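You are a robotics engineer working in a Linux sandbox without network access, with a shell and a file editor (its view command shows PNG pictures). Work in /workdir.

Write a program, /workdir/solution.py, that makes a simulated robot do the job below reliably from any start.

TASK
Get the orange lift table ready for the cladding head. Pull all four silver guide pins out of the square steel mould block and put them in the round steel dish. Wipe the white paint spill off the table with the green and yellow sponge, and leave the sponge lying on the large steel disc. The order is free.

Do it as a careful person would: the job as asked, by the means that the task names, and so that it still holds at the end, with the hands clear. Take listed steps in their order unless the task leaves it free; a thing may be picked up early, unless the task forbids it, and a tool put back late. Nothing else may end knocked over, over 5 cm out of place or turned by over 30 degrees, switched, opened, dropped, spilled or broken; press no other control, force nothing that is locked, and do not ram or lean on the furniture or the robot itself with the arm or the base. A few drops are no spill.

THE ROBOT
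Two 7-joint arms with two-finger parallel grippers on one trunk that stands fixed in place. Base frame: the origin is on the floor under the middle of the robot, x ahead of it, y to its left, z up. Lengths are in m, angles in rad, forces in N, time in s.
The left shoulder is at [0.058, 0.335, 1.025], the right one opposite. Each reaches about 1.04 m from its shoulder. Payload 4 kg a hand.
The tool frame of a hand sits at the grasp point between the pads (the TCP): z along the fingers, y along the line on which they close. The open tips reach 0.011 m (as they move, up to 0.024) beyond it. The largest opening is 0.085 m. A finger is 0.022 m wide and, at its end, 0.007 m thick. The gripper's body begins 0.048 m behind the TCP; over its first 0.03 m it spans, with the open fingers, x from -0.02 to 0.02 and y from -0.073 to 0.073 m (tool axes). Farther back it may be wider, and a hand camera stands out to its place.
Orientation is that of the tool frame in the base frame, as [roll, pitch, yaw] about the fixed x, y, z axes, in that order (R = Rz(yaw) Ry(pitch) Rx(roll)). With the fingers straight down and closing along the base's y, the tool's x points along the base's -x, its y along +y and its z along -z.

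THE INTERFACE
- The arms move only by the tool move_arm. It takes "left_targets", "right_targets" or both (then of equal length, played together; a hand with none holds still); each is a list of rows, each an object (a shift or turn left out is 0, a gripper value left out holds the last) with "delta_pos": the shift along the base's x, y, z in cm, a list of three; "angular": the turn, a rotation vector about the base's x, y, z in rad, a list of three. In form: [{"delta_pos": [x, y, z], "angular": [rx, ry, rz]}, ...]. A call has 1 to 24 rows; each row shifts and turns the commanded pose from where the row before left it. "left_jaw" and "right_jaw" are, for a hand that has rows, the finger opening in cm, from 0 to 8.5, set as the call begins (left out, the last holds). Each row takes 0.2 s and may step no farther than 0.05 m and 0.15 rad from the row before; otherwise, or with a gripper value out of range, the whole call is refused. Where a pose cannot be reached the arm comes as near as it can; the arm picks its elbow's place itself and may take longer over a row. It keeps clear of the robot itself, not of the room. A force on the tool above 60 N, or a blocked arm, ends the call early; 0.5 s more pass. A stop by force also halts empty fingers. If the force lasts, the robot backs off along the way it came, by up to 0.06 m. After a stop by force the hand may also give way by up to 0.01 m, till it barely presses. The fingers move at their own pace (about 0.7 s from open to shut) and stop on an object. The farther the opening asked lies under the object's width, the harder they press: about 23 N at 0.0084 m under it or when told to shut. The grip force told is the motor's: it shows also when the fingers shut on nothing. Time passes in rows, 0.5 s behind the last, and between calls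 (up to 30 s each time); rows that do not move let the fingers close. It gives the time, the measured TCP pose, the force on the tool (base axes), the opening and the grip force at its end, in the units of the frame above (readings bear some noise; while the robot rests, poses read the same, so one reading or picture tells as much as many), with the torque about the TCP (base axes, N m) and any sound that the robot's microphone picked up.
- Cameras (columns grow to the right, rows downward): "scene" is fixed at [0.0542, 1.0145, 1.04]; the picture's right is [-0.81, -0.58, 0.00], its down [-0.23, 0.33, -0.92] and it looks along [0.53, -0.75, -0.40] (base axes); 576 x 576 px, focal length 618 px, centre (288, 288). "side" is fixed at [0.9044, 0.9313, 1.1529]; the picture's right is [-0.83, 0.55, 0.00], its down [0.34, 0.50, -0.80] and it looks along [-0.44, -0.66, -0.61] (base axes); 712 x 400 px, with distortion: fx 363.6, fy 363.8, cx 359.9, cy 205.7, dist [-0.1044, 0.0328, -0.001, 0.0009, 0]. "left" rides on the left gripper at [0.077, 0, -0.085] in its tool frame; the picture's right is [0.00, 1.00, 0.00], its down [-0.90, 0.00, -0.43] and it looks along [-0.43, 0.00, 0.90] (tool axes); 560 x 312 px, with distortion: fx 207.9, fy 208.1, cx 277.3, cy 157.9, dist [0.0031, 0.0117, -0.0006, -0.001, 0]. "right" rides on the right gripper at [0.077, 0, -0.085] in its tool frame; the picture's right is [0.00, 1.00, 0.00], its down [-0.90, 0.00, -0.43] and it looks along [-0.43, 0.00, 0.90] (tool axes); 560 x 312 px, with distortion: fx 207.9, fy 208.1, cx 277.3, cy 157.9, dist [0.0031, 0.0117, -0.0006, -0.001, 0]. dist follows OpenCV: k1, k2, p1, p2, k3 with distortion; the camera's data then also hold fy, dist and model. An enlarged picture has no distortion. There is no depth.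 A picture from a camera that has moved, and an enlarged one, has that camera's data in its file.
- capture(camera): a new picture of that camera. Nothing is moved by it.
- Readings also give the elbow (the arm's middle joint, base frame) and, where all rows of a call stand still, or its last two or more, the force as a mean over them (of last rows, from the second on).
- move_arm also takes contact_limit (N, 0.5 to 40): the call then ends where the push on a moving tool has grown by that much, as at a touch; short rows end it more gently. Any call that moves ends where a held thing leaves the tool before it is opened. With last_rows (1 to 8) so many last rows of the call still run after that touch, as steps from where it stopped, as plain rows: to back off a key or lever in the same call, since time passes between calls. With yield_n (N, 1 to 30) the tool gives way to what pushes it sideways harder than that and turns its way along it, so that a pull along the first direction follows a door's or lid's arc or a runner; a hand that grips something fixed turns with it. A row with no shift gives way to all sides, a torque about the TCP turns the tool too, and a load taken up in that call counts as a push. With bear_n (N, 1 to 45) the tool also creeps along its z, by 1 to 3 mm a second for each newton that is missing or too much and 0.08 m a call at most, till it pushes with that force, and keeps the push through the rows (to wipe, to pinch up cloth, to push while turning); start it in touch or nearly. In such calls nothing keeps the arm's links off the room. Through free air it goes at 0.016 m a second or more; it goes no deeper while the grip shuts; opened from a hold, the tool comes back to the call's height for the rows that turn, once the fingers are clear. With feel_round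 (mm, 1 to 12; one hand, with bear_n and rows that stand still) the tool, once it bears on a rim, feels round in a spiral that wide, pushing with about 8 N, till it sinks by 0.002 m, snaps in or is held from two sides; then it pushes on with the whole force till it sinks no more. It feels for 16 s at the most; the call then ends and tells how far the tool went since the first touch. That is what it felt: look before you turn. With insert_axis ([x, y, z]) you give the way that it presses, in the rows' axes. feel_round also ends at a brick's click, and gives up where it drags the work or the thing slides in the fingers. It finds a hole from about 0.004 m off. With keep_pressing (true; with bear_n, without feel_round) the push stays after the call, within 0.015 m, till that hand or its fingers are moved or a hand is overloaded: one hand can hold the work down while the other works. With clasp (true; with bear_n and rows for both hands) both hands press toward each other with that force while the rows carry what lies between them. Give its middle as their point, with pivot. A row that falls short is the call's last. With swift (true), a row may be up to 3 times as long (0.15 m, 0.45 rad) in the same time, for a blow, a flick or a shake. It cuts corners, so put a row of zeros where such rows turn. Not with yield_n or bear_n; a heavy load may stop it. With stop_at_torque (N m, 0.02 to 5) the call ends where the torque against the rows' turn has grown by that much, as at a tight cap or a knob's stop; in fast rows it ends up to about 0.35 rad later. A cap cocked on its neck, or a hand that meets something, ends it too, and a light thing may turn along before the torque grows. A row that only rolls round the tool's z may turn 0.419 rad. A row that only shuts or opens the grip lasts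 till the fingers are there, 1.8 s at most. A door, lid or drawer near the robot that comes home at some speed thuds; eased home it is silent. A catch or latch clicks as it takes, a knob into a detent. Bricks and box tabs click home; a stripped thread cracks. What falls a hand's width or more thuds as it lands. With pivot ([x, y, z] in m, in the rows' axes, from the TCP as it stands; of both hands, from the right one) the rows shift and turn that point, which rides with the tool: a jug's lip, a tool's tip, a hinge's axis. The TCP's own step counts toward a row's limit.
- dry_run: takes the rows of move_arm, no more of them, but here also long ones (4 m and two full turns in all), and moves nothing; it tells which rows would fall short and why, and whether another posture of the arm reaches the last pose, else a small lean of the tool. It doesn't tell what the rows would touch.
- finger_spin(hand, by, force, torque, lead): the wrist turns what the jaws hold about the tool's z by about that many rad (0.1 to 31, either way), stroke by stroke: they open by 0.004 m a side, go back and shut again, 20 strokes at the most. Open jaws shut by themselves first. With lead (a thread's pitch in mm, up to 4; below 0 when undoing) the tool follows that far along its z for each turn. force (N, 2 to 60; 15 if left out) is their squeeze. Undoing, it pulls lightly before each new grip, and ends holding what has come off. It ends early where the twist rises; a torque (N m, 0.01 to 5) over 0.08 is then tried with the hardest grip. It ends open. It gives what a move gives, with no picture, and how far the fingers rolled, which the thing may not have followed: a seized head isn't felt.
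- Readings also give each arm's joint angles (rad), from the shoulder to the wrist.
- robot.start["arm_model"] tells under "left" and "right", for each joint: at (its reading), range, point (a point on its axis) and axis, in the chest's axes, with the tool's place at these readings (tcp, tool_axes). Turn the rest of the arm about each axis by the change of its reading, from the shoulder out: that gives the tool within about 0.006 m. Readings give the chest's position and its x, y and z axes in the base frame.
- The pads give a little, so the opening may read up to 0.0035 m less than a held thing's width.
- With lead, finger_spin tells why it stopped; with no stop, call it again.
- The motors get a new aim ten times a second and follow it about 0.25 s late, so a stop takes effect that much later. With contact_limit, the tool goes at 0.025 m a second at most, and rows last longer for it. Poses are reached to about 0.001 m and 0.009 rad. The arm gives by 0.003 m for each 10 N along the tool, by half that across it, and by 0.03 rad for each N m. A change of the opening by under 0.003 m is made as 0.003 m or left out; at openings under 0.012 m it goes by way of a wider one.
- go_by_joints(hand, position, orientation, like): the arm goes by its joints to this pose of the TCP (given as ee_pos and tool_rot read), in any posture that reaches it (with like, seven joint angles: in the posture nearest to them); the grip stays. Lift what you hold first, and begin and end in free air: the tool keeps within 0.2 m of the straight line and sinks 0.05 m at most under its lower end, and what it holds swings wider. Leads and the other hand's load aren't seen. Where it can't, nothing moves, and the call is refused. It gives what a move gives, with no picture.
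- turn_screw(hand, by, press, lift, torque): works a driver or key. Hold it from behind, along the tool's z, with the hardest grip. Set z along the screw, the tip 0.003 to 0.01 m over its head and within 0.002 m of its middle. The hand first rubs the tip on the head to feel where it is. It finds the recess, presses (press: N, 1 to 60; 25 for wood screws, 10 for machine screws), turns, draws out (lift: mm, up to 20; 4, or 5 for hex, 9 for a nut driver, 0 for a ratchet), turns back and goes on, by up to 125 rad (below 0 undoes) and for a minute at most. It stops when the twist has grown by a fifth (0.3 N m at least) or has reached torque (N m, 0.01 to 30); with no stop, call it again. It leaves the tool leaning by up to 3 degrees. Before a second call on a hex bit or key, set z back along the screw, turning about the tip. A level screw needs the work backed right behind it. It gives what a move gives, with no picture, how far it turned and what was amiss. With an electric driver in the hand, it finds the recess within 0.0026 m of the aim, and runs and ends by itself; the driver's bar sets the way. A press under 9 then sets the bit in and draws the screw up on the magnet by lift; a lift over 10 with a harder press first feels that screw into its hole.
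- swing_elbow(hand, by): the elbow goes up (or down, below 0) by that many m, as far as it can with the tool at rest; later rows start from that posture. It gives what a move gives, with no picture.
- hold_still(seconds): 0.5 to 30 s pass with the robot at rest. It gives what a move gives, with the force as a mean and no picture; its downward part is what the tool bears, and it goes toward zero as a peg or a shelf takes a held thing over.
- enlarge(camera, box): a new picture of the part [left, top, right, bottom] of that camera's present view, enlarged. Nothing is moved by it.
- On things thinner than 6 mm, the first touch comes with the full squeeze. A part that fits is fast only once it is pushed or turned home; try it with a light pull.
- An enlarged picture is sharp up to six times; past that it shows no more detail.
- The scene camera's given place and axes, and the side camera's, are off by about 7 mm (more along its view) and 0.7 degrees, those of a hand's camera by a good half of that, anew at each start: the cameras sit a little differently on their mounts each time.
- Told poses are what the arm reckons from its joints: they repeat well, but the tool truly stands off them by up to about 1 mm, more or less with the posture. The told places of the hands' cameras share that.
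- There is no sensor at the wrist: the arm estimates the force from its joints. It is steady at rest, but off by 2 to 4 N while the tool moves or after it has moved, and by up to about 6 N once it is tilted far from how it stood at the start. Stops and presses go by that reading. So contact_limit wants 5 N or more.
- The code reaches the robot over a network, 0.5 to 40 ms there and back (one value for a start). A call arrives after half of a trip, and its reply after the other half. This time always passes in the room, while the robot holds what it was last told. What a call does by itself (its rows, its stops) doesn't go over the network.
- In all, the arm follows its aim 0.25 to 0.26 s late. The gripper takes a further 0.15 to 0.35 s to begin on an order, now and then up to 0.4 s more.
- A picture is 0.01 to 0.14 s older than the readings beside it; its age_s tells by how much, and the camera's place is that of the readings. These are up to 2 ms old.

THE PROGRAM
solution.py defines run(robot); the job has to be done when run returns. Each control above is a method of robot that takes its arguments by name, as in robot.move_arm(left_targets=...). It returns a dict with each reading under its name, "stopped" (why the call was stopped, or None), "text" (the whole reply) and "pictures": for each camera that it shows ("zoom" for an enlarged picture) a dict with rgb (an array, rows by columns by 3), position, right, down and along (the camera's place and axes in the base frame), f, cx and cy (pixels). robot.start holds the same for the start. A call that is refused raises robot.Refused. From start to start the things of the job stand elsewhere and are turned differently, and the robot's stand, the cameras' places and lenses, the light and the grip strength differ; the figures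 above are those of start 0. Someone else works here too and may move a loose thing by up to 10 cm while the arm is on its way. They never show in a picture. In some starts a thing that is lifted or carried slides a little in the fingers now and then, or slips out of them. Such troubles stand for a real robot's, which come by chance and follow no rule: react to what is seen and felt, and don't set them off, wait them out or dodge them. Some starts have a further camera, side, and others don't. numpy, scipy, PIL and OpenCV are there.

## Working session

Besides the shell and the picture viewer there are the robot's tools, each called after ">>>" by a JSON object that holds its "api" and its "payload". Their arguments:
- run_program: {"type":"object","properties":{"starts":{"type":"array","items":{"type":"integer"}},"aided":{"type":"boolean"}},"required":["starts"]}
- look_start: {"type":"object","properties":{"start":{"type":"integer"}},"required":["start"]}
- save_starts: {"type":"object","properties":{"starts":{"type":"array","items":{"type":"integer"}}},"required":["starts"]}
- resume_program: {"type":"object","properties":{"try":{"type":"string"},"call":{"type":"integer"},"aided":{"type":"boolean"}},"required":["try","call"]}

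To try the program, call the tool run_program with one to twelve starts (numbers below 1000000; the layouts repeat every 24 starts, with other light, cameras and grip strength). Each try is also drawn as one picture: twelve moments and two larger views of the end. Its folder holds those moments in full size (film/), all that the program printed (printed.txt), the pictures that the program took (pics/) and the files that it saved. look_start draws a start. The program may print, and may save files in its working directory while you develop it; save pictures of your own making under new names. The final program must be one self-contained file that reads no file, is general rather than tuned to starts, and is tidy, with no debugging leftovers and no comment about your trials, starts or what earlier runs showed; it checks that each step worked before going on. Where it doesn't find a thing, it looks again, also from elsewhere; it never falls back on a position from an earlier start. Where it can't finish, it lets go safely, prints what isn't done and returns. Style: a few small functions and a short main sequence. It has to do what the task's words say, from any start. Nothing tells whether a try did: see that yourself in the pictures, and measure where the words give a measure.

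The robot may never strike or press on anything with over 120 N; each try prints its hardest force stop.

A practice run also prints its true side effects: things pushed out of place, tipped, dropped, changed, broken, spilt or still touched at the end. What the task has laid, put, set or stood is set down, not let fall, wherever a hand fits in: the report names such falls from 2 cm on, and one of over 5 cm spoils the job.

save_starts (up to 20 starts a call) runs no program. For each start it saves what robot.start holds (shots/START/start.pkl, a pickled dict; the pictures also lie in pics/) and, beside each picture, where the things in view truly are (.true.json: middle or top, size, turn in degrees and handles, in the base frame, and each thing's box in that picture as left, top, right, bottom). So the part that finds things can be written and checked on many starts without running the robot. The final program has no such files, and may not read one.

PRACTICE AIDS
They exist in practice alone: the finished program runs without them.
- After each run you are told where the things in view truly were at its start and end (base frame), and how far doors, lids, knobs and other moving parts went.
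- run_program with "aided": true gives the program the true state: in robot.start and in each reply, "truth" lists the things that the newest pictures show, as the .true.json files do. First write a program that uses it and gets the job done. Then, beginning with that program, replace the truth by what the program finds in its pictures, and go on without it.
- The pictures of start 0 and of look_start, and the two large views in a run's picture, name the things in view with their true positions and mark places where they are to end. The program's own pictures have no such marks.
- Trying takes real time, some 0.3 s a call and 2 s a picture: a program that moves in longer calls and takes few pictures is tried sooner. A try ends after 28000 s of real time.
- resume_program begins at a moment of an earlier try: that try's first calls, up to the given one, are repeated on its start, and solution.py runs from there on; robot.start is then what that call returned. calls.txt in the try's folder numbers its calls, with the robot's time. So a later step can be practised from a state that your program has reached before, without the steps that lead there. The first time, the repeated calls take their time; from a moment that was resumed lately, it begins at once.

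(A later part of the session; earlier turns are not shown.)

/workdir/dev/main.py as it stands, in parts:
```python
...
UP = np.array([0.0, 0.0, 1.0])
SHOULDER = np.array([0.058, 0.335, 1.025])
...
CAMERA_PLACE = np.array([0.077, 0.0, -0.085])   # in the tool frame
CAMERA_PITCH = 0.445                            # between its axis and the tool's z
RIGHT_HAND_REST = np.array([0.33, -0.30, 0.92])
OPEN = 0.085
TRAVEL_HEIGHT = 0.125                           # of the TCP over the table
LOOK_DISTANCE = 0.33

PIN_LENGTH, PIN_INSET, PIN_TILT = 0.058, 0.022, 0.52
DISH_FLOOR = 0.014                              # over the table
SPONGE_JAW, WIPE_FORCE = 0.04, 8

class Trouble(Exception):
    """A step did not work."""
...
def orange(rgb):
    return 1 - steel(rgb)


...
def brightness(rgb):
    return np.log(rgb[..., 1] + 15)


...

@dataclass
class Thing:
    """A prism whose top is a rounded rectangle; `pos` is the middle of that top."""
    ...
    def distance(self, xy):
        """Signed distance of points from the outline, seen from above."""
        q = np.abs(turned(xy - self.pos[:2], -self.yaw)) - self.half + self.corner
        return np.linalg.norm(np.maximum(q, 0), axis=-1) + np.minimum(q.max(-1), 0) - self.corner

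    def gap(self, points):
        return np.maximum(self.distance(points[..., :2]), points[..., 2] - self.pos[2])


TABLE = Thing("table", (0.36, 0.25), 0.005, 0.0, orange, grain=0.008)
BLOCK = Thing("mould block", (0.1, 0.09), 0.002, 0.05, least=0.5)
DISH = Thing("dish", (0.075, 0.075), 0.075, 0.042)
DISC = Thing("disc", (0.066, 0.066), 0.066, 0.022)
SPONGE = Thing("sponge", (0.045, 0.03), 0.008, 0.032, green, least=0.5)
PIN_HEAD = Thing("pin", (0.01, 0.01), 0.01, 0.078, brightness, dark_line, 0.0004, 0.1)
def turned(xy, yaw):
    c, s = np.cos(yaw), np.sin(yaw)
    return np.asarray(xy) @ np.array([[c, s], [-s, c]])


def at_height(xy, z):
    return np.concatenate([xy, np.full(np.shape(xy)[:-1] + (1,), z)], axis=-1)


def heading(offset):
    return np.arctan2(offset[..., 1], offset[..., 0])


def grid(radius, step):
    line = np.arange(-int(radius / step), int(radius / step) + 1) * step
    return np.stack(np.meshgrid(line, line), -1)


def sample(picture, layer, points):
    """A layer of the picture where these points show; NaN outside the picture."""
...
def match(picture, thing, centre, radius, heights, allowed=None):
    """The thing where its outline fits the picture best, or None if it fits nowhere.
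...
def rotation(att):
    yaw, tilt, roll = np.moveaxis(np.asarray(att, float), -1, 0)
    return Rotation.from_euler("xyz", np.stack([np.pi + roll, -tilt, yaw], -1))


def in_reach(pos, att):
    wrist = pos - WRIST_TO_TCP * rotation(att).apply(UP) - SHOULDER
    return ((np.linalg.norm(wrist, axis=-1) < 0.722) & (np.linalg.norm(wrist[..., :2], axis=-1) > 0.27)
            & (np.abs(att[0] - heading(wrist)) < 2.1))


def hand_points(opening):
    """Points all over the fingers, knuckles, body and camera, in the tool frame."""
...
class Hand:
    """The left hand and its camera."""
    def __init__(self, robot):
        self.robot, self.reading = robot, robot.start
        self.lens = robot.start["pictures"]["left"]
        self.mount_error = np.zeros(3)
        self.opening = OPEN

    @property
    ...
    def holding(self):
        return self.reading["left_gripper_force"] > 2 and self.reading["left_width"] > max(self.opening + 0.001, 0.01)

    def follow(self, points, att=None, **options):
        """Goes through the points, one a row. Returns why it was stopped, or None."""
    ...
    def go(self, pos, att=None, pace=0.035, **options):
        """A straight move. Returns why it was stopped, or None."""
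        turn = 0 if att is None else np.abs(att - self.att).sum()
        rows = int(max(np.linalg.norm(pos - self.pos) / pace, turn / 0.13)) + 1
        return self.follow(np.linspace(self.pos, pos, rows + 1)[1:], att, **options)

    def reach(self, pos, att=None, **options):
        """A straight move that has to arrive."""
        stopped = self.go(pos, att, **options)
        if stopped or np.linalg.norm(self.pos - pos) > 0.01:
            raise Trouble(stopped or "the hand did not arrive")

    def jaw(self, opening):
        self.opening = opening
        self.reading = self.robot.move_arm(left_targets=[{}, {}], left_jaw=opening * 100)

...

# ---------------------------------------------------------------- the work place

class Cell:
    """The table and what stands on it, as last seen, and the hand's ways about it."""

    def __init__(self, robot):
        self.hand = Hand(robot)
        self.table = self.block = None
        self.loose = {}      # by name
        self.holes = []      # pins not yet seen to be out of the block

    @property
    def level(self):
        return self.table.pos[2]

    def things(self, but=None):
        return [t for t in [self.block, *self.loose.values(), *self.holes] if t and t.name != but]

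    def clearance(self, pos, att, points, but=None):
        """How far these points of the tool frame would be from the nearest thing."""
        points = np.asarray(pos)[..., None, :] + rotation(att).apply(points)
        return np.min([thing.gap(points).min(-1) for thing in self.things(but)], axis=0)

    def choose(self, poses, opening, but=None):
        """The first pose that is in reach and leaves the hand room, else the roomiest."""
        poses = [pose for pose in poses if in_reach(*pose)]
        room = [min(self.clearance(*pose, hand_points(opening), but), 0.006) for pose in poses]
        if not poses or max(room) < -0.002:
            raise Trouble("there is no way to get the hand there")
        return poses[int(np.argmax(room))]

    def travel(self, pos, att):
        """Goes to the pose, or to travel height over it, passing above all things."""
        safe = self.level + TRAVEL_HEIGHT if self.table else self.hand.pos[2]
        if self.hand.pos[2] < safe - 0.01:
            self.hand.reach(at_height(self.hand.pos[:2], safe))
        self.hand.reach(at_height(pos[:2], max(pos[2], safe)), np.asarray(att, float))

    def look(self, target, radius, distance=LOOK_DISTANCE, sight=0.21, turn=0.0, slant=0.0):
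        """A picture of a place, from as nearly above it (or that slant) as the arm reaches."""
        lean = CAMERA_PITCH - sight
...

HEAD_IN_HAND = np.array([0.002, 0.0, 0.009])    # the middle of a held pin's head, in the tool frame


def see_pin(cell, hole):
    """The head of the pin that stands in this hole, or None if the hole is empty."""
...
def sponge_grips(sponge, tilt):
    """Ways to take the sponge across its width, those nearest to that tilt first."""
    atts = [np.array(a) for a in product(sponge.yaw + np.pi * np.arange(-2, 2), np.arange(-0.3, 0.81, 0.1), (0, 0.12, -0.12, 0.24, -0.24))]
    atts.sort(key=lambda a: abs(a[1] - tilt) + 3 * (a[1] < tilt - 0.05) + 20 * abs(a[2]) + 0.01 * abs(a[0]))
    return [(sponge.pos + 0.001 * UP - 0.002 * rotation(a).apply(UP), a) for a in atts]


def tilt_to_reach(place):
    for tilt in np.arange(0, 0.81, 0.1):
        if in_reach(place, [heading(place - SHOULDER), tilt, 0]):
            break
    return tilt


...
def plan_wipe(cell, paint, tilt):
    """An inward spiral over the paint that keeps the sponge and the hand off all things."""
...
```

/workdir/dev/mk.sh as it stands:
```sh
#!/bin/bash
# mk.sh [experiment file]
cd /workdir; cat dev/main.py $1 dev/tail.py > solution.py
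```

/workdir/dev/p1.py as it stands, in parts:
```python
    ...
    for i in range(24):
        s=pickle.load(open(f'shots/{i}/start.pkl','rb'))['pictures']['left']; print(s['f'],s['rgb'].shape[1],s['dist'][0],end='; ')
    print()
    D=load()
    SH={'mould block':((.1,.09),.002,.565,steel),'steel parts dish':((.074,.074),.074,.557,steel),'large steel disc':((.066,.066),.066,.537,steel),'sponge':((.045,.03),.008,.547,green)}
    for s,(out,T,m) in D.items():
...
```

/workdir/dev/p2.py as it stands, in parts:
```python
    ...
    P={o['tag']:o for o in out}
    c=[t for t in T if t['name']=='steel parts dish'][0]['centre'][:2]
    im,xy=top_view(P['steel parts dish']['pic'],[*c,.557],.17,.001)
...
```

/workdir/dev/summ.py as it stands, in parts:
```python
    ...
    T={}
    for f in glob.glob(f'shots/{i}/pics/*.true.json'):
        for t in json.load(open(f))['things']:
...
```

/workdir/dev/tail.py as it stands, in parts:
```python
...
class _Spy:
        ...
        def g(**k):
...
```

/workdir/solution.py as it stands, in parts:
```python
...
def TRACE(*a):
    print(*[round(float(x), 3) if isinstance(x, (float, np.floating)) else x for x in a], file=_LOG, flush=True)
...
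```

View /workdir/dev/a.png

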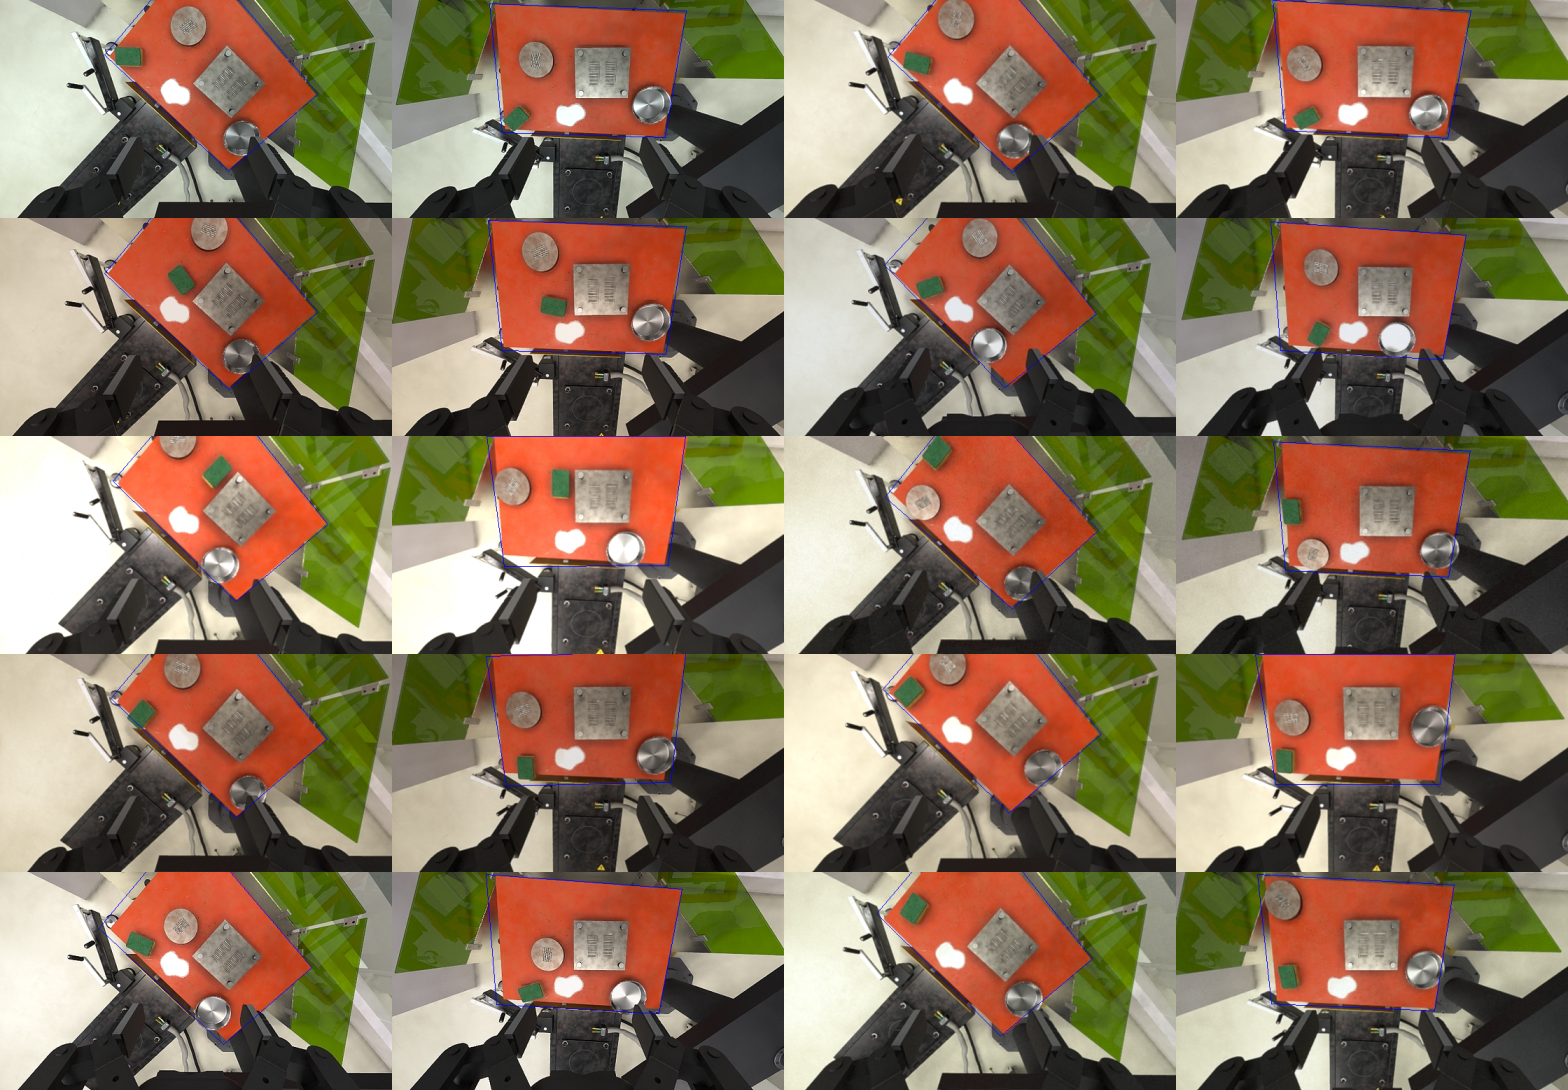

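```bash
cd /workdir && cat > dev/t2.py <<'E'
import sys; sys.path.insert(0,'dev')
import builtins, json
builtins.TRACE=lambda *a: None
from main import *
import main
def load(run,n,mount):
    j=json.load(open(f'runs/{run}/pics/{n:03d}_zoom.json'))
    p={k:np.array(v) if isinstance(v,list) else v for k,v in j.items()}
    p['rgb']=cv2.imread(f'runs/{run}/pics/{n:03d}_zoom.png')[...,::-1].copy()
    y=p['right']; z=0.903*p['along']-0.43*p['down']; x=np.cross(y,z)
    p['position']=p['position']+np.stack([x,y,z],1)@mount
    return p
if __name__=='__main__':
    ims=[]
    for n in (20,110):
        p=load('007_start28',n,np.array([0.0022,-0.0017,-0.0135]))
        xy=turned(grid(0.4,0.001),np.pi/4)+[0.599,0.256]
        im=np.dstack([np.nan_to_num(sample(p,p['rgb'][...,k].astype('f4'),at_height(xy,0.515))) for k in range(3)])
        o=orange(im)
        for name,prof in (('x',np.median(o[350:640:10],0)),('y',np.median(o[:,100:700:10],1))):
            k=np.nonzero(np.diff(prof>0.5))[0]; print(n,name,k-400+0.5)
        ims.append(im[100:700].astype('u1'))
    cv2.imwrite('dev/a.png',np.hstack(ims)[...,::-1])
E
python dev/t2.py
```

```text
20 x [-350.5 -173.5  -46.5  -43.5  -31.5  -19.5   49.5  345.5]
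20 y [-240.5 -107.5  -38.5  133.5  211.5  243.5]
110 x [-346.5 -170.5  -44.5   -4.5   -1.5   -0.5   52.5  351.5]
110 y [-241.5 -109.5  -38.5  134.5  209.5  243.5]
```

View /workdir/dev/a.png

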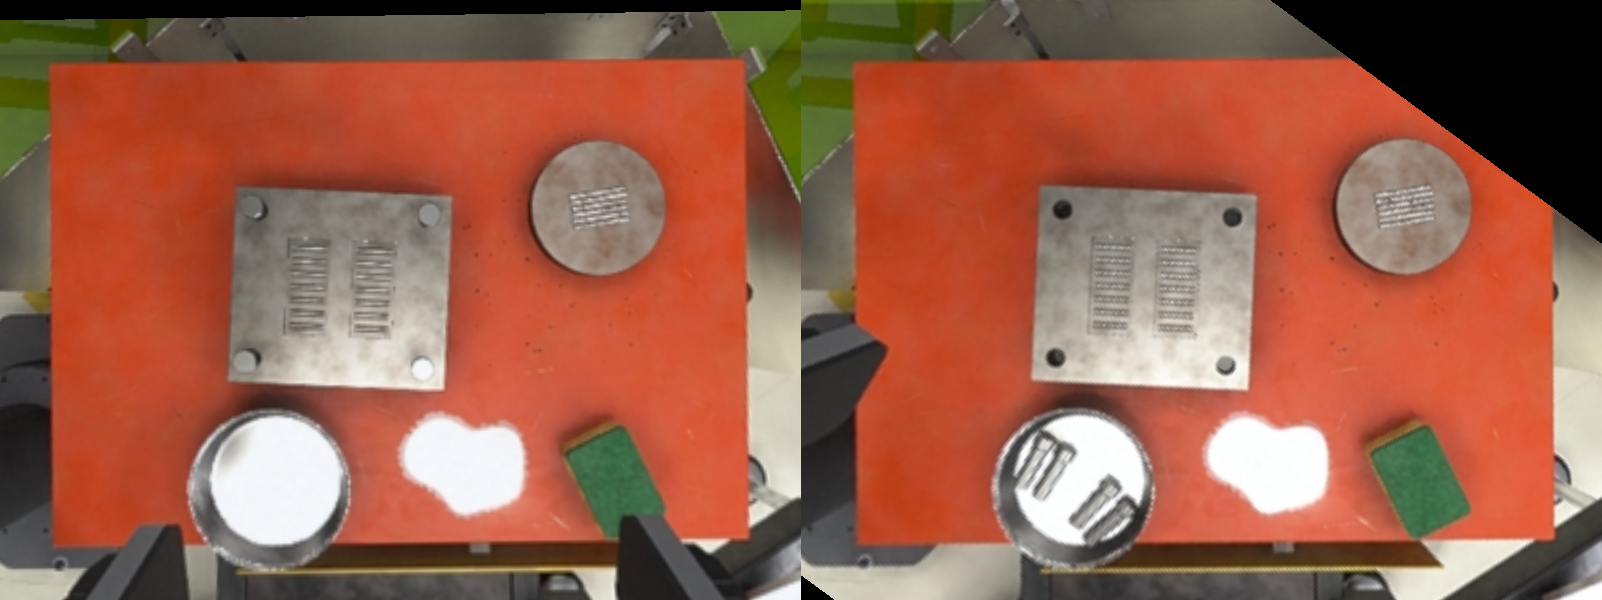

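```bash
cd /workdir && sed -i 's/TABLE = Thing("table", (0.36, 0.25)/TABLE = Thing("table", (0.348, 0.241)/' dev/main.py && cat > dev/geo.py <<'E'
import sys; sys.path.insert(0,'dev')
import builtins, json, glob, pickle
builtins.TRACE=lambda *a: None
from main import *
import main
class FakeRobot:
    def __init__(s,i): s.start=pickle.load(open(f'shots/{i}/start.pkl','rb'))
def truth(i):
    T={}
    for f in glob.glob(f'shots/{i}/pics/*.true.json'):
        for t in json.load(open(f))['things']: T[(t['name'],tuple(t['centre']))]=t
    return list(T.values())
def make(i,pins=True):
    cell=Cell(FakeRobot(i)); T=truth(i); g=lambda n:[t for t in T if t['name']==n]
    B=np.array(g('mould block')[0]['centre'])
    cell.table=replace(TABLE,pos=B+[0.03,0.047,-0.025],yaw=np.pi/4)
    cell.block=replace(BLOCK,pos=B+[0,0,0.025],yaw=np.radians(48))
    for th,n in ((DISH,'steel parts dish'),(DISC,'large steel disc'),(SPONGE,'sponge')):
        t=g(n)[0]; yaw=0
        if n=='sponge':
            C=np.array(t['corners'])[:,:2]; best=None
            for y in np.arange(0,np.pi,0.01):
                q=turned(C-np.array(t['centre'][:2]),-y); e=np.abs(np.abs(q)-[0.045,0.03]).sum()
                if best is None or e<best[0]: best=(e,y)
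            yaw=best[1]
        cell.loose[th.name]=replace(th,pos=at_height(np.array(t['centre'][:2]),0.515+th.height),yaw=yaw)
    if pins:
        for signs in product((1, -1), repeat=2):
            xy = cell.block.pos[:2] + turned(np.subtract(BLOCK.half, PIN_INSET) * signs, cell.block.yaw)
            cell.holes.append(replace(PIN_HEAD, pos=at_height(xy, cell.level + PIN_HEAD.height)))
    c=B[:2]+[0.535-0.569,0.418-0.209]
    g_=grid(0.06,0.002).reshape(-1,2); paint=c+turned(g_[(g_[:,0]/0.06)**2+(g_[:,1]/0.048)**2<1],np.pi/4)
    return cell,paint
if __name__=='__main__':
  for i in range(24):
    row=[]
    for pins in (False,True):
        cell,paint=make(i,pins)
        tilt=tilt_to_reach(cell.loose['disc'].pos+0.03*UP)
        sp=cell.loose['sponge']
        try:
            pos,att=cell.choose(sponge_grips(sp,tilt),OPEN,but='sponge')
            room=cell.clearance(pos,att,hand_points(OPEN),'sponge')
            del cell.loose['sponge']
            got=[]; builtins.TRACE=lambda *a: got.append(a)
            path,watt=plan_wipe(cell,paint,att[1])
            row.append(f'need {tilt:.1f} att {np.round(att,2)} room {room:.3f} wipe yaw {watt[0]:.2f} detour {min(got[0][1]):.4f}')
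        except Trouble as e: row.append(str(e))
    print(i,' | '.join(row))
E
time python dev/geo.py
```

```text
0 need 0.1 att [1.54 0.1  0.  ] room 0.121 wipe yaw -1.03 detour 0.0030 | need 0.1 att [1.54 0.1  0.  ] room 0.121 wipe yaw -1.03 detour 0.0030
1 need 0.3 att [-0.42  0.3   0.  ] room 0.092 wipe yaw -1.15 detour 0.0028 | need 0.3 att [-0.42  0.3   0.  ] room 0.092 wipe yaw -1.15 detour 0.0028
2 need 0.2 att [1.3 0.2 0. ] room 0.071 wipe yaw -1.03 detour 0.0030 | need 0.2 att [1.3 0.2 0. ] room 0.071 wipe yaw -1.03 detour 0.0030
3 need 0.2 att [0.62 0.2  0.  ] room 0.038 wipe yaw -1.03 detour 0.0030 | need 0.2 att [0.62 0.2  0.  ] room 0.027 wipe yaw -1.03 detour 0.0030
4 need 0.2 att [-1.24  0.2   0.  ] room 0.123 wipe yaw -1.03 detour 0.0030 | need 0.2 att [-1.24  0.2   0.  ] room 0.123 wipe yaw -1.03 detour 0.0030
5 need 0.3 att [0.17 0.3  0.  ] room 0.088 wipe yaw -1.15 detour 0.0028 | need 0.3 att [0.17 0.3  0.  ] room 0.088 wipe yaw -1.15 detour 0.0028
6 need 0.2 att [0.57 0.2  0.  ] room 0.074 wipe yaw -1.03 detour 0.0030 | need 0.2 att [0.57 0.2  0.  ] room 0.074 wipe yaw -1.03 detour 0.0030
7 need 0.4 att [0.75 0.4  0.  ] room 0.171 wipe yaw -1.03 detour 0.0030 | need 0.4 att [0.75 0.4  0.  ] room 0.171 wipe yaw -1.03 detour 0.0030
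8 need 0.4 att [-0.79  0.    0.  ] room -0.001 wipe yaw -1.11 detour 0.0029 | need 0.4 att [-0.79  0.6  -0.24] room -0.002 wipe yaw -1.11 detour 0.0029
9 need 0.0 att [-0.74  0.5   0.  ] room 0.059 wipe yaw -1.03 detour 0.0030 | need 0.0 att [-0.74  0.5   0.  ] room 0.059 wipe yaw -1.03 detour 0.0030
10 need 0.2 att [-0.77  0.2   0.  ] room 0.109 wipe yaw -1.11 detour 0.0029 | need 0.2 att [-0.77  0.2   0.  ] room 0.109 wipe yaw -1.11 detour 0.0029
11 need 0.2 att [0.68 0.2  0.  ] room 0.046 wipe yaw -1.03 detour 0.0030 | need 0.2 att [0.68 0.2  0.  ] room 0.046 wipe yaw -1.03 detour 0.0030
12 need 0.0 att [-0.31  0.1   0.  ] room 0.061 wipe yaw -1.03 detour 0.0030 | need 0.0 att [-0.31  0.1   0.  ] room 0.061 wipe yaw -1.03 detour 0.0030
13 need 0.6 att [0.76 0.6  0.  ] room 0.067 wipe yaw -1.11 detour 0.0029 | need 0.6 att [0.76 0.6  0.  ] room 0.067 wipe yaw -1.11 detour 0.0029
14 need 0.3 att [-0.2  0.3  0. ] room 0.119 wipe yaw -1.11 detour 0.0029 | need 0.3 att [-0.2  0.3  0. ] room 0.119 wipe yaw -1.11 detour 0.0029
15 need 0.1 att [1.39 0.1  0.  ] room 0.066 wipe yaw -1.15 detour 0.0028 | need 0.1 att [1.39 0.1  0.  ] room 0.066 wipe yaw -1.15 detour 0.0028
16 need 0.3 att [-0.84  0.3   0.  ] room 0.090 wipe yaw -1.03 detour 0.0030 | need 0.3 att [-0.84  0.3   0.  ] room 0.090 wipe yaw -1.03 detour 0.0030
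17 need 0.2 att [-0.86  0.2   0.  ] room 0.106 wipe yaw -1.03 detour 0.0030 | need 0.2 att [-0.86  0.2   0.  ] room 0.106 wipe yaw -1.03 detour 0.0030
18 need 0.2 att [-0.92  0.2   0.  ] room 0.112 wipe yaw -1.03 detour 0.0030 | need 0.2 att [-0.92  0.2   0.  ] room 0.112 wipe yaw -1.03 detour 0.0030
19 need 0.3 att [-0.56  0.3   0.  ] room 0.159 wipe yaw -1.11 detour 0.0029 | need 0.3 att [-0.56  0.3   0.  ] room 0.159 wipe yaw -1.11 detour 0.0029
20 need 0.0 att [1.12 0.   0.  ] room 0.045 wipe yaw 1.57 detour 0.0036 | need 0.0 att [1.12 0.   0.  ] room 0.045 wipe yaw 1.57 detour 0.0036
21 need 0.0 att [0.72 0.   0.  ] room 0.106 wipe yaw -1.03 detour 0.0030 | need 0.0 att [0.72 0.   0.  ] room 0.106 wipe yaw -1.03 detour 0.0030
22 need 0.7 att [-0.67  0.7   0.  ] room 0.165 wipe yaw 0.05 detour 0.0028 | need 0.7 att [-0.67  0.7   0.  ] room 0.165 wipe yaw 0.05 detour 0.0028
23 need 0.3 att [-0.77  0.3  -0.24] room 0.011 wipe yaw -1.03 detour 0.0030 | need 0.3 att [-0.77  0.3  -0.24] room 0.011 wipe yaw -1.03 detour 0.0030
real	2m7.031s
user	1m51.141s
sys	0m11.956s
```

```bash
cd /workdir && cp dev/main.py dev/main_v1.py && python - <<'E'
s=open('dev/main.py').read()
head=s[:s.index('# ---------------------------------------------------------------- the work place')]
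head=head.replace("TRAVEL_HEIGHT = 0.125                           # of the TCP over the table","TRAVEL_HEIGHT = 0.145                           # of the TCP over the table")
head=head.replace("SPONGE_JAW, WIPE_FORCE = 0.04, 8","SPONGE_OPENING, SPONGE_JAW, WIPE_FORCE = 0.075, 0.04, 8\nFEW_DROPS = 1.5e-4                              # m2")
head=head.replace("@dataclass\nclass Thing","@dataclass(eq=False)\nclass Thing")
head=head.replace('''        return self.reading["left_gripper_force"] > 2 and self.reading["left_width"] > max(self.opening + 0.001, 0.01)''','''        return self.reading["left_gripper_force"] > 2 and self.reading["left_width"] > 0.008''')
head=head.replace("        self.opening = OPEN\n","").replace("        self.opening = opening\n","")
body='''# ---------------------------------------------------------------- the work place

@dataclass
class Load:
    """How the hand has to stand to set down what it holds."""
    tilt: float
    offset: np.ndarray    # of the TCP from the middle of the load's foot, at yaw 0
    opening: float        # that frees it


class Cell:
    """The table and what stands on it, as last seen, and the hand's ways about it."""

    def __init__(self, robot):
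        self.hand = Hand(robot)
        self.table = self.load = None
        self.seen = {}       # by name

    @property
    def level(self):
        return self.table.pos[2]

    def things(self, but=None):
        return [thing for thing in self.seen.values() if thing.name != but]

    def clearance(self, pos, att, points, but=None):
        """How far these points of the tool frame would be from the nearest thing."""
        points = np.asarray(pos)[..., None, :] + rotation(att).apply(points)
        return np.min([thing.gap(points).min(-1) for thing in self.things(but)], axis=0)

    def choose(self, poses, opening, but=None):
        """The first pose that is in reach and leaves the hand room, else the roomiest."""
        poses = [pose for pose in poses if in_reach(*pose)]
        points = hand_points(opening)
        room = [min(self.clearance(*pose, points, but), 0.0035) for pose in poses]
        if not poses or max(room) < -0.002:
            raise Trouble("there is no way to get the hand there")
        return poses[int(np.argmax(room))]

    def rise(self):
        if self.table and self.hand.pos[2] < self.level + TRAVEL_HEIGHT - 0.01:
            self.hand.reach(at_height(self.hand.pos[:2], self.level + TRAVEL_HEIGHT), pace=0.02)

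    def travel(self, pos, att):
        """Goes to the pose, or to travel height over it, passing above all things."""
        self.rise()
        safe = self.level + TRAVEL_HEIGHT if self.table else self.hand.pos[2]
        self.hand.reach(at_height(pos[:2], max(pos[2], safe)), np.asarray(att, float))

    def look(self, target, radius, distance=LOOK_DISTANCE, sight=0.23, turn=0.0, slant=0.0):
        """A picture of a place, from as nearly above it (or that slant) as the arm reaches."""
        lean = CAMERA_PITCH - sight
        line = CAMERA_PLACE + distance * np.array([-np.sin(lean), 0, np.cos(lean)])
        for more in sorted(np.arange(-0.7, 0.71, 0.05), key=abs):
            att = np.array([heading(target - SHOULDER) + turn, lean + slant + more, 0])
            pos = target - rotation(att).apply(line)
            if in_reach(pos, att):
                self.travel(pos, att)
                return self.hand.picture(sight, np.arctan(radius / distance))
        raise Trouble("the camera cannot be brought there")

    def overviews(self):
        """Pictures of the whole table, from one side after another."""
        across = (self.table.yaw - heading(self.table.pos - SHOULDER)) % np.pi - np.pi / 2
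        along = turned([self.table.half[0] / 2, 0], self.table.yaw)
        for shift, turn in (0, across), (1, across), (-1, across), (0, 0.0):
            yield self.look(self.table.pos + [*(shift * along), 0], 0.45, 0.65, turn=turn)

    def support(self, pos, but=None):
        """The height of what lies under a place."""
        tops = [self.level + DISH_FLOOR if thing.name == DISH.name else thing.pos[2]
                for thing in self.things(but) if thing.distance(pos[:2]) < 0]
        return max(tops, default=self.level)

    def spot(self, thing, picture, centre, radius):
        """Seeks a loose thing in a picture and notes where it is. Only the sponge may lie on another."""
        self.seen.pop(thing.name, None)
        stacks = thing.name == SPONGE.name
        others = [] if stacks else self.things(SPONGE.name)
        heights = self.level + thing.height + np.array([0, 0.02, 0.045] if stacks else [0])
        found = match(picture, thing, centre, radius, heights,
                      lambda xy: np.all([self.table.distance(xy) < 0] + [t.distance(xy) > 0.03 for t in others], axis=0))
        if found and stacks:
            found = match(picture, thing, found.pos, 0.03, [self.support(found.pos) + thing.height]) or found
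        if found:
            self.seen[thing.name] = found
        return found

    def survey(self, *wanted):
        for picture in self.overviews():
            wanted = [thing for thing in wanted if not self.spot(thing, picture, self.table.pos, 0.42)]
            if not wanted:
                break

    def find(self, thing, distance=LOOK_DISTANCE, sight=0.23):
        """Looks closely at a loose thing, and follows it up if it has been moved."""
        for _ in range(4):
            if thing.name not in self.seen:
                self.survey(thing)
            known = self.seen.get(thing.name)
            if not known:
                break
            found = self.spot(thing, self.look(known.pos, 0.15, distance, sight), known.pos, 0.13)
            if not found:
                self.spot(thing, self.look(known.pos, 0.22, 0.45, sight), known.pos, 0.2)
            elif np.linalg.norm(found.pos - known.pos) < 0.03:
                return found
        raise Trouble(f"the {thing.name} was not found")

    def come_round(self, pos, att, opening):
        """Comes down gently, so that the open fingers stand on either side of a thing."""
        self.hand.jaw(opening)
        self.travel(pos, att)
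        self.hand.reach(pos, att, pace=0.005, contact_limit=12)

    def take(self, squeeze):
        self.hand.jaw(squeeze)
        if not self.hand.holding:
            raise Trouble("the fingers closed on nothing")
        if self.hand.go(self.hand.pos + 0.04 * UP, pace=0.005, contact_limit=30) or not self.hand.holding:
            self.hand.jaw(self.load.opening)
            raise Trouble("the thing did not come along")

    def lower(self, pos, att):
        """Brings the load down to where it should touch, or to a touch that a second try confirms."""
        self.travel(pos, att)
        self.hand.reach(pos + 0.03 * UP, att, pace=0.015)
        for _ in range(4):
            before = self.hand.pos[2]
            stopped = self.hand.go(pos - 0.005 * UP, att, pace=0.004, contact_limit=6)
            if not stopped or before - self.hand.pos[2] < 0.002 or self.hand.pos[2] < pos[2] + 0.003:
                break
        if not self.hand.holding:
            raise Trouble("the thing slipped out of the fingers")
        if self.hand.pos[2] > pos[2] + 0.02:
            raise Trouble("something is in the way")

    def set_down(self, place, lane=0.0, into=None):
        """Sets the load down with its foot on that place, or by `lane` to the side of it."""
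        load = self.load
        yaws = heading(place - SHOULDER) + np.array(sorted(np.arange(-1.5, 1.51, 0.3), key=abs))
        self.lower(*self.choose([(place + at_height(turned(load.offset[:2] + [0, lane], yaw), load.offset[2]),
                                  np.array([yaw, load.tilt + more, 0]))
                                 for more in (0, 0.1, 0.2) for yaw in yaws], load.opening, but=into))
        self.hand.jaw(load.opening)
        self.rise()

    def put_aside(self):
        """Sets the load down on a roomy part of the table near the robot."""
        xy = self.table.pos[:2] + grid(0.4, 0.02).reshape(-1, 2)
        room = np.min([-self.table.distance(xy)] + [thing.distance(xy) for thing in self.things()], axis=0)
        best = np.argmax(np.minimum(room, 0.08) - 0.05 * np.linalg.norm(xy - SHOULDER[:2], axis=1))
        self.set_down(at_height(xy[best], self.level))


# ---------------------------------------------------------------- getting the bearings

def park_right_hand(robot):
    shift = (RIGHT_HAND_REST - robot.start["right_ee_pos"]) * 100
    robot.move_arm(right_targets=[dict(delta_pos=(shift / 16).tolist())] * 16)


def find_table(cell):
    """Looks down in front of the shoulder, and from there to either side. Returns the block."""
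    for side in 0.0, -0.25, 0.25:
        place = SHOULDER + [0.5, side, -0.5]
        picture = cell.look(place, 0.6, 0.6)
        table = match(picture, TABLE, place, 0.35, place[2] + np.arange(-0.2, 0.21, 0.025))
        block = table and match(picture, BLOCK, table.pos, 0.35, table.pos[2] + BLOCK.height + np.arange(-0.04, 0.041, 0.02),
                                lambda xy: table.distance(xy) < 0)
        if block:
            cell.table = table
            return block
    raise Trouble("the table with the mould block was not found")


def calibrate(cell, block):
    """Views of the block from several sides give its true place and the camera's offset."""
    terms, places = [], []
    for turn, slant in (0, 0), (1.5, -0.35), (0, 0.4), (-1.5, -0.35), (0, -0.35):
        picture = cell.look(block.pos, 0.16, turn=turn, slant=slant)
        seen = match(picture, BLOCK, block.pos, 0.05, block.pos[2] + np.arange(-0.02, 0.021, 0.01))
        if seen:
            block = seen
            terms.append(np.hstack([np.eye(3), -rotation(cell.hand.att).as_matrix()]))
            places.append(seen.pos)
    if len(places) < 4:
        raise Trouble("the mould block could not be measured")
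    solution = np.linalg.lstsq(np.vstack(terms), np.hstack(places), rcond=None)[0]
    TRACE('calib', solution, np.vstack(terms) @ solution - np.hstack(places))
    cell.hand.mount_error += solution[3:]
    cell.seen[BLOCK.name] = replace(block, pos=solution[:3])
    cell.table.pos[2] = solution[2] - BLOCK.height


def get_bearings(cell):
    calibrate(cell, find_table(cell))
    cell.survey(DISH, DISC, SPONGE)


# ---------------------------------------------------------------- the pins

def pin_places(cell):
    """Where the pins stand in the block's corners, the one nearest to the dish first."""
    block = cell.seen[BLOCK.name]
    corners = block.pos[:2] + turned(np.subtract(BLOCK.half, PIN_INSET) * list(product((1, -1), repeat=2)), block.yaw)
    corners = sorted(corners, key=lambda xy: np.linalg.norm(xy - cell.seen.get(DISH.name, block).pos[:2]))
    pins = [replace(PIN_HEAD, name=f"pin {k + 1}", pos=at_height(xy, cell.level + PIN_HEAD.height))
            for k, xy in enumerate(corners)]
    cell.seen.update({pin.name: pin for pin in pins})
    return pins


def see_head(cell, pin):
    """The head of the pin if it stands in its hole, or None if the hole is empty."""
    for turn in 0.0, 0.8:
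        picture = cell.look(pin.pos, 0.04, turn=turn)
        head = match(picture, pin, pin.pos, 0.012, [pin.pos[2]])
        if head:
            light = sample(picture, brightness(picture["rgb"].astype("f4")), at_height(head.pos[:2] + grid(0.014, 0.001), head.pos[2]))
            TRACE('pin light', np.median(light[10:19, 10:19]) - np.median(light))
            return head if np.median(light[10:19, 10:19]) - np.median(light) > -0.4 else None
    return None


def pull_pin(cell, head):
    """Takes the pin with the hand tilted, so that it can be laid down by tilting back."""
    yaws = heading(head.pos - SHOULDER) + np.array([0, 0.4, -0.4, 0.8, -0.8, 1.2, -1.2])
    atts = [np.array([yaw, PIN_TILT, 0]) for yaw in yaws]
    poses = [(head.pos - 0.005 * UP - rotation(att).apply(HEAD_IN_HAND), att) for att in atts]
    cell.come_round(*cell.choose(poses, 0.05, but=head.name), 0.05)
    cell.load = Load(-PIN_TILT, HEAD_WHEN_LAID - rotation([0, -PIN_TILT, 0]).apply(HEAD_IN_HAND), 0.03)
    cell.take(0.0)
    cell.seen.pop(head.name, None)


def find_stray(cell):
    cell.hand.jaw(OPEN)
    cell.look(cell.seen[BLOCK.name].pos, 0.2)
    cell.find(DISH)
    return None


def move_pin(cell, pin, lane):
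    """Brings one pin into the dish, from its hole or from where it has fallen."""
    if not cell.hand.holding:
        head = see_head(cell, pin)
        if head:
            pull_pin(cell, head)
        else:
            find_stray(cell)
            return
    dish = cell.find(DISH, distance=0.2)
    cell.set_down(at_height(dish.pos[:2], cell.level + DISH_FLOOR), lane, into=DISH.name)
    if np.linalg.norm(cell.find(DISH).pos - dish.pos) > 0.015:
        raise Trouble("the dish has moved")


# ---------------------------------------------------------------- the spill and the sponge

def see_paint(cell, picture, centre, radius):
    """The places on the bare table that are whiter than the table, patch by patch."""
    xy = centre[:2] + grid(radius, PAINT_GRAIN)
    rgb = np.stack([sample(picture, picture["rgb"][..., k].astype("f4"), at_height(xy, cell.level)) for k in range(3)], -1)
    bare = np.isfinite(rgb[..., 0]) & (cell.table.distance(xy) < -0.012)
    toward = (picture["position"][:2] - xy) / (picture["position"][2] - cell.level)
    for thing, part in product(cell.things(), (0, 0.5, 1)):
        bare &= thing.distance(xy + toward * part * (thing.pos[2] - cell.level)) > 0.006
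    blue = rgb[..., 2] / (rgb[..., 0] + 5)
    paint = bare & (blue > np.percentile(blue[bare], 30) + 0.15) & (rgb[..., 0] > 0.7 * np.median(rgb[..., 0][bare]))
    count, labels = cv2.connectedComponents(cv2.morphologyEx(paint.astype("u1"), cv2.MORPH_OPEN, np.ones((3, 3))))
    TRACE('paint', sorted([int((labels == k).sum()) for k in range(1, count)])[::-1][:8])
    return [xy[labels == k] for k in range(1, count)]


def find_spill(cell):
    """The middle of the largest patch of paint on the table."""
    for picture in cell.overviews():
        patches = see_paint(cell, picture, cell.table.pos, 0.42)
        if patches and max(map(len, patches)) * PAINT_GRAIN ** 2 > 5 * FEW_DROPS:
            return at_height(max(patches, key=len).mean(0), cell.level)
    raise Trouble("no spill was found")


def paint_left(cell):
    """All the paint round the spill's place, seen over the front of what the hand may hold."""
    patches = see_paint(cell, cell.look(cell.spill, 0.12, 0.42, 0.38), cell.spill, 0.12)
    return np.vstack([np.empty((0, 2)), *patches])


def tilt_to_reach(place):
    for tilt in np.arange(0, 0.81, 0.1):
        if in_reach(place, [heading(place - SHOULDER), tilt, 0]):
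            break
    return tilt


def take_sponge(cell):
    """Takes the sponge across its width, with the hand tilted as far as it needs to reach the disc."""
    tilt = tilt_to_reach(cell.find(DISC).pos + 0.03 * UP)
    sponge = cell.find(SPONGE)
    atts = product(sponge.yaw + np.pi * np.arange(-2, 2), np.arange(-0.3, 0.81, 0.1), (0, 0.12, -0.12, 0.24, -0.24))
    atts = sorted(map(np.array, atts), key=lambda a: abs(a[1] - tilt) + 3 * (a[1] < tilt - 0.05) + 20 * abs(a[2]) + 0.01 * abs(a[0]))
    pos, att = cell.choose([(sponge.pos + 0.003 * UP, att) for att in atts], SPONGE_OPENING, but=SPONGE.name)
    cell.come_round(pos, att, SPONGE_OPENING)
    between = match(cell.hand.picture(0.0, 0.8), SPONGE, sponge.pos, 0.03, [sponge.pos[2]])
    if not between or np.linalg.norm(between.pos - sponge.pos) > 0.01:
        raise Trouble("the sponge is not between the fingers")
    cell.load = Load(att[1], (SPONGE.height + 0.005) * UP, SPONGE_OPENING)
    cell.take(SPONGE_JAW)
    del cell.seen[SPONGE.name]


def plan_wipe(cell, paint):
    """An inward spiral over the paint that keeps the sponge and the hand off all things."""
    centre = (paint.min(0) + paint.max(0)) / 2
    angles = np.arange(0, 2 * np.pi, 0.2)
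    ways = np.stack([np.cos(angles), np.sin(angles)], -1)
    rim = ways * np.maximum(((paint - centre) @ ways.T).max(0) - 0.008, 0.02)[:, None]
    turns = int(np.linalg.norm(rim, axis=1).max() / 0.025) + 1
    shrink = np.clip(np.linspace(1 + 1 / turns, 0.2, (turns + 1) * len(rim)), 0, 1)
    spiral = centre + np.tile(rim, (turns + 1, 1)) * shrink[:, None]
    places = at_height(centre + grid(np.abs(rim).max() + 0.05, 0.005).reshape(-1, 2), cell.level + 0.028)
    sole = at_height(grid(0.045, 0.015)[1:-1].reshape(-1, 2), -0.025)
    sole = rotation([0, cell.load.tilt, 0]).inv().apply(sole)
    plans = []
    for yaw in heading(places[0] - SHOULDER) + np.arange(-1.5, 1.51, 0.25):
        att = np.array([yaw, cell.load.tilt, 0])
        free = places[(cell.clearance(places, att, hand_points(SPONGE_JAW)) > 0.006) & (cell.clearance(places, att, sole) > 0.001)
                      & (cell.table.distance(places[:, :2]) < -0.015) & in_reach(places, att)]
        if len(free):
            detour, nearest = cKDTree(free[:, :2]).query(spiral)
            plans.append((np.mean(detour ** 2), np.where(detour[:, None] < 0.004, spiral, free[nearest, :2]), att))
    if not plans:
        raise Trouble("there is no room to wipe")
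    TRACE('wipe plan', [round(float(p[0]) ** 0.5, 4) for p in plans])
    return min(plans, key=lambda plan: plan[0])[1:]


def spaced(path, step):
    run = np.concatenate([[0], np.cumsum(np.linalg.norm(np.diff(path, axis=0), axis=1))])
    return np.stack([np.interp(np.arange(0, run[-1], step), run, path[:, k]) for k in (0, 1)], -1)


def wipe(cell, paint):
    """Goes over the paint slowly, so that it soaks in and is not pushed about, then twice more for the film."""
    spiral, att = plan_wipe(cell, paint)
    path = np.vstack([spaced(spiral, 0.004), spaced(spiral[::-1], 0.008), spaced(spiral, 0.008)])
    cell.lower(at_height(path[0], cell.level + cell.load.offset[2]), att)
    for first in range(0, len(path), 24):
        stopped = cell.hand.follow(at_height(path[first:first + 24], cell.hand.pos[2]), att,
                                   bear_n=WIPE_FORCE, insert_axis=[0, 0, -1])
        if stopped or not cell.hand.holding:
            raise Trouble(stopped or "the sponge slipped out of the fingers")


def clear_spill(cell):
    if cell.spill is None:
        cell.spill = find_spill(cell)
    paint = paint_left(cell)
    for _ in range(2):
        if len(paint) * PAINT_GRAIN ** 2 < (FEW_DROPS / 10 if cell.hand.holding else FEW_DROPS):
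            return
        if not cell.hand.holding:
            take_sponge(cell)
        wipe(cell, paint)
        paint = paint_left(cell)
    if len(paint) * PAINT_GRAIN ** 2 > FEW_DROPS:
        raise Trouble("paint is left on the table")


def sponge_on_disc(cell):
    sponge, disc = cell.find(SPONGE), cell.find(DISC)
    return np.linalg.norm(sponge.pos[:2] - disc.pos[:2]) < 0.02


def leave_sponge(cell):
    if not cell.hand.holding:
        if sponge_on_disc(cell):
            return
        take_sponge(cell)
    disc = cell.find(DISC, distance=0.26, sight=0.38)
    cell.seen[SPONGE.name] = replace(SPONGE, pos=disc.pos + SPONGE.height * UP)
    del cell.seen[SPONGE.name]
    cell.set_down(disc.pos)
    cell.seen[SPONGE.name] = replace(SPONGE, pos=disc.pos + SPONGE.height * UP)
    if not sponge_on_disc(cell):
        raise Trouble("the sponge does not lie in the middle of the disc")


# ---------------------------------------------------------------- the job

def attempt(cell, step, *details):
    """Tries a step until it works, each time from what is seen anew. Tells whether it did."""
    for action in [lambda: step(cell, *details)] * TRIES:
        try:
            action()
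            return True
        except (Trouble, cell.hand.robot.Refused) as trouble:
            print(f"{step.__name__}: {trouble}")
            TRACE('TROUBLE', step.__name__, trouble)
    return False


def free_hand(cell):
    if cell.hand.holding:
        cell.put_aside()
    cell.rise()


def run(robot):
    cell = Cell(robot)
    cell.spill = None
    park_right_hand(robot)
    if not attempt(cell, get_bearings):
        print("Not done: all of the job, as the table could not be made out.")
        return
    pins = {f"{pin.name} into the dish": (move_pin, pin, lane) for pin, lane in zip(pin_places(cell), LANES)}
    wiping = {"wiping up the spill": (clear_spill,), "leaving the sponge on the disc": (leave_sponge,)}
    undone = pins
    for _ in range(2):
        steps, undone = {**undone, **wiping}, {}
        for name, step in steps.items():
            if not attempt(cell, *step):
                undone[name] = step
                attempt(cell, free_hand)
    print("Not done: " + ", ".join(undone) if undone else "Done.")
'''
head=head.replace('''DISH_FLOOR = 0.014''','''HEAD_IN_HAND = np.array([0.002, 0.0, 0.009])    # the middle of a held pin's head, in the tool frame
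HEAD_WHEN_LAID = np.array([0.012, 0.0, 0.034])  # from the middle of its lane, as its other end touches
LANES = 0.031, -0.031, 0.011, -0.011            # side by side in the dish
DISH_FLOOR = 0.014''').replace("FEW_DROPS = 1.5e-4 ","PAINT_GRAIN = 0.001\nFEW_DROPS = 1.5e-4 ").replace("LOOK_DISTANCE = 0.33","LOOK_DISTANCE = 0.33\nTRIES = 4")
open('dev/main.py','w').write(head+body)
E
python - <<'E'
import re
s=open('/workdir/dev/main.py').read()
s=s.replace('''    cell.seen[SPONGE.name] = replace(SPONGE, pos=disc.pos + SPONGE.height * UP)
    del cell.seen[SPONGE.name]
''','')
open('/workdir/dev/main.py','w').write(s)
E
cd /workdir && dev/mk.sh && python -c "
import ast;ast.parse(open('solution.py').read())" && wc -l dev/main.py
```

```text
687 dev/main.py
```

>>> {"api": "run_program", "payload": {"starts": [56,70]}}

```text
start 56: the program ran to its end; ended at 607 s after 224 calls; force stops 0; side effects: none; picture: runs/009_start56/film.png
truly, at the start (base frame, m): guide pin middle [0.606, 0.277, 0.564], turned -135.0 degrees; steel parts dish middle [0.392, 0.235, 0.536], turned 49.0 degrees; guide pin middle [0.502, 0.161, 0.564], turned -135.0 degrees; guide pin middle [0.707, 0.186, 0.564], turned -135.0 degrees; guide pin middle [0.603, 0.07, 0.564], turned -135.0 degrees; sponge middle [0.745, 0.255, 0.531]; large steel disc middle [0.859, 0.398, 0.526], turned -87.0 degrees; mould block middle [0.605, 0.173, 0.54], turned -132.0 degrees; lift table top middle [0.635, 0.221, 0.507], slid to -0.0 (shut -0.16, open 0.16)
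truly, at the end (base frame, m): guide pin middle [0.372, 0.192, 0.539], turned -108.0 degrees; steel parts dish middle [0.392, 0.235, 0.536], turned 49.0 degrees; guide pin middle [0.396, 0.265, 0.538], turned -106.0 degrees; guide pin middle [0.384, 0.218, 0.539], turned -115.0 degrees; guide pin middle [0.394, 0.245, 0.538], turned -113.0 degrees; sponge middle [0.862, 0.399, 0.553]; large steel disc middle [0.859, 0.398, 0.526], turned -87.0 degrees; mould block middle [0.605, 0.173, 0.54], turned -132.0 degrees; lift table top middle [0.635, 0.221, 0.507], slid to -0.0 (shut -0.16, open 0.16)
truly, parts that move: lift table top slides from -160 (shut) to 160 (open) mm: -0 at the start, -0 to -0 on the way, -0 at the end; inner lift cross arm turns from -22 (shut) to 26 (open) degrees: -0 at the start, -0 to -0 on the way, -0 at the end; outer lift cross arm turns from -22 (shut) to 26 (open) degrees: -0 at the start, -0 to -0 on the way, -0 at the end; right screen wing turns from 0 (shut) to 47 (open) degrees: -0 at the start, -0 to -0 on the way, -0 at the end; far inner jack crank turns from 0 (shut) to 1080 (open) degrees: -0 at the start, -0 to -0 on the way, -0 at the end; left screen wing turns from 0 (shut) to 25 (open) degrees: 0 at the start, 0 to 0 on the way, 0 at the end; lift pump plunger slides from 0 (shut) to 40 (open) mm: -0 at the start, -0 to -0 on the way, -0 at the end
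leave_sponge: there is no way to get the hand there
leave_sponge: there is no way to get the hand there
leave_sponge: there is no way to get the hand there
leave_sponge: there is no way to get the hand there
Done.

start 70: the program ran to its end; ended at 407 s after 166 calls; force stops 0; side effects: none; picture: runs/009_start70/film.png
truly, at the start (base frame, m): guide pin middle [0.606, 0.348, 0.564], turned -135.0 degrees; steel parts dish middle [0.396, 0.151, 0.536], turned 45.0 degrees; guide pin middle [0.502, 0.232, 0.564], turned -135.0 degrees; guide pin middle [0.707, 0.257, 0.564], turned -135.0 degrees; guide pin middle [0.603, 0.141, 0.564], turned -135.0 degrees; sponge middle [0.74, 0.576, 0.531]; large steel disc middle [0.944, 0.377, 0.526], turned -5.0 degrees; mould block middle [0.605, 0.244, 0.54], turned -132.0 degrees; lift table top middle [0.635, 0.292, 0.507], slid to -0.0 (shut -0.16, open 0.16)
truly, at the end (base frame, m): guide pin middle [0.399, 0.164, 0.538], turned -120.0 degrees; steel parts dish middle [0.396, 0.151, 0.536], turned 45.0 degrees; guide pin middle [0.41, 0.19, 0.539], turned -111.0 degrees; guide pin middle [0.389, 0.145, 0.538], turned -121.0 degrees; guide pin middle [0.374, 0.127, 0.538], turned -123.0 degrees; sponge middle [0.953, 0.379, 0.553]; large steel disc middle [0.944, 0.377, 0.526], turned -5.0 degrees; lift table top middle [0.635, 0.292, 0.507], slid to -0.0 (shut -0.16, open 0.16); mould block middle [0.605, 0.244, 0.54], turned -132.0 degrees
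truly, parts that move: lift table top slides from -160 (shut) to 160 (open) mm: -0 at the start, -0 to -0 on the way, -0 at the end; inner lift cross arm turns from -22 (shut) to 26 (open) degrees: -0 at the start, -0 to -0 on the way, -0 at the end; outer lift cross arm turns from -22 (shut) to 26 (open) degrees: -0 at the start, -0 to -0 on the way, -0 at the end; right screen wing turns from 0 (shut) to 47 (open) degrees: -0 at the start, -0 to -0 on the way, -0 at the end; lift pump plunger slides from 0 (shut) to 40 (open) mm: -0 at the start, -0 to -0 on the way, -0 at the end; left screen wing turns from 0 (shut) to 25 (open) degrees: 0 at the start, 0 to 0 on the way, 0 at the end; lift ram rod slides from -80 (shut) to 160 (open) mm: -0 at the start, -0 to -0 on the way, -0 at the end; far outer jack crank turns from 0 (shut) to 1080 (open) degrees: -0 at the start, -0 to -0 on the way, -0 at the end
Done.
```

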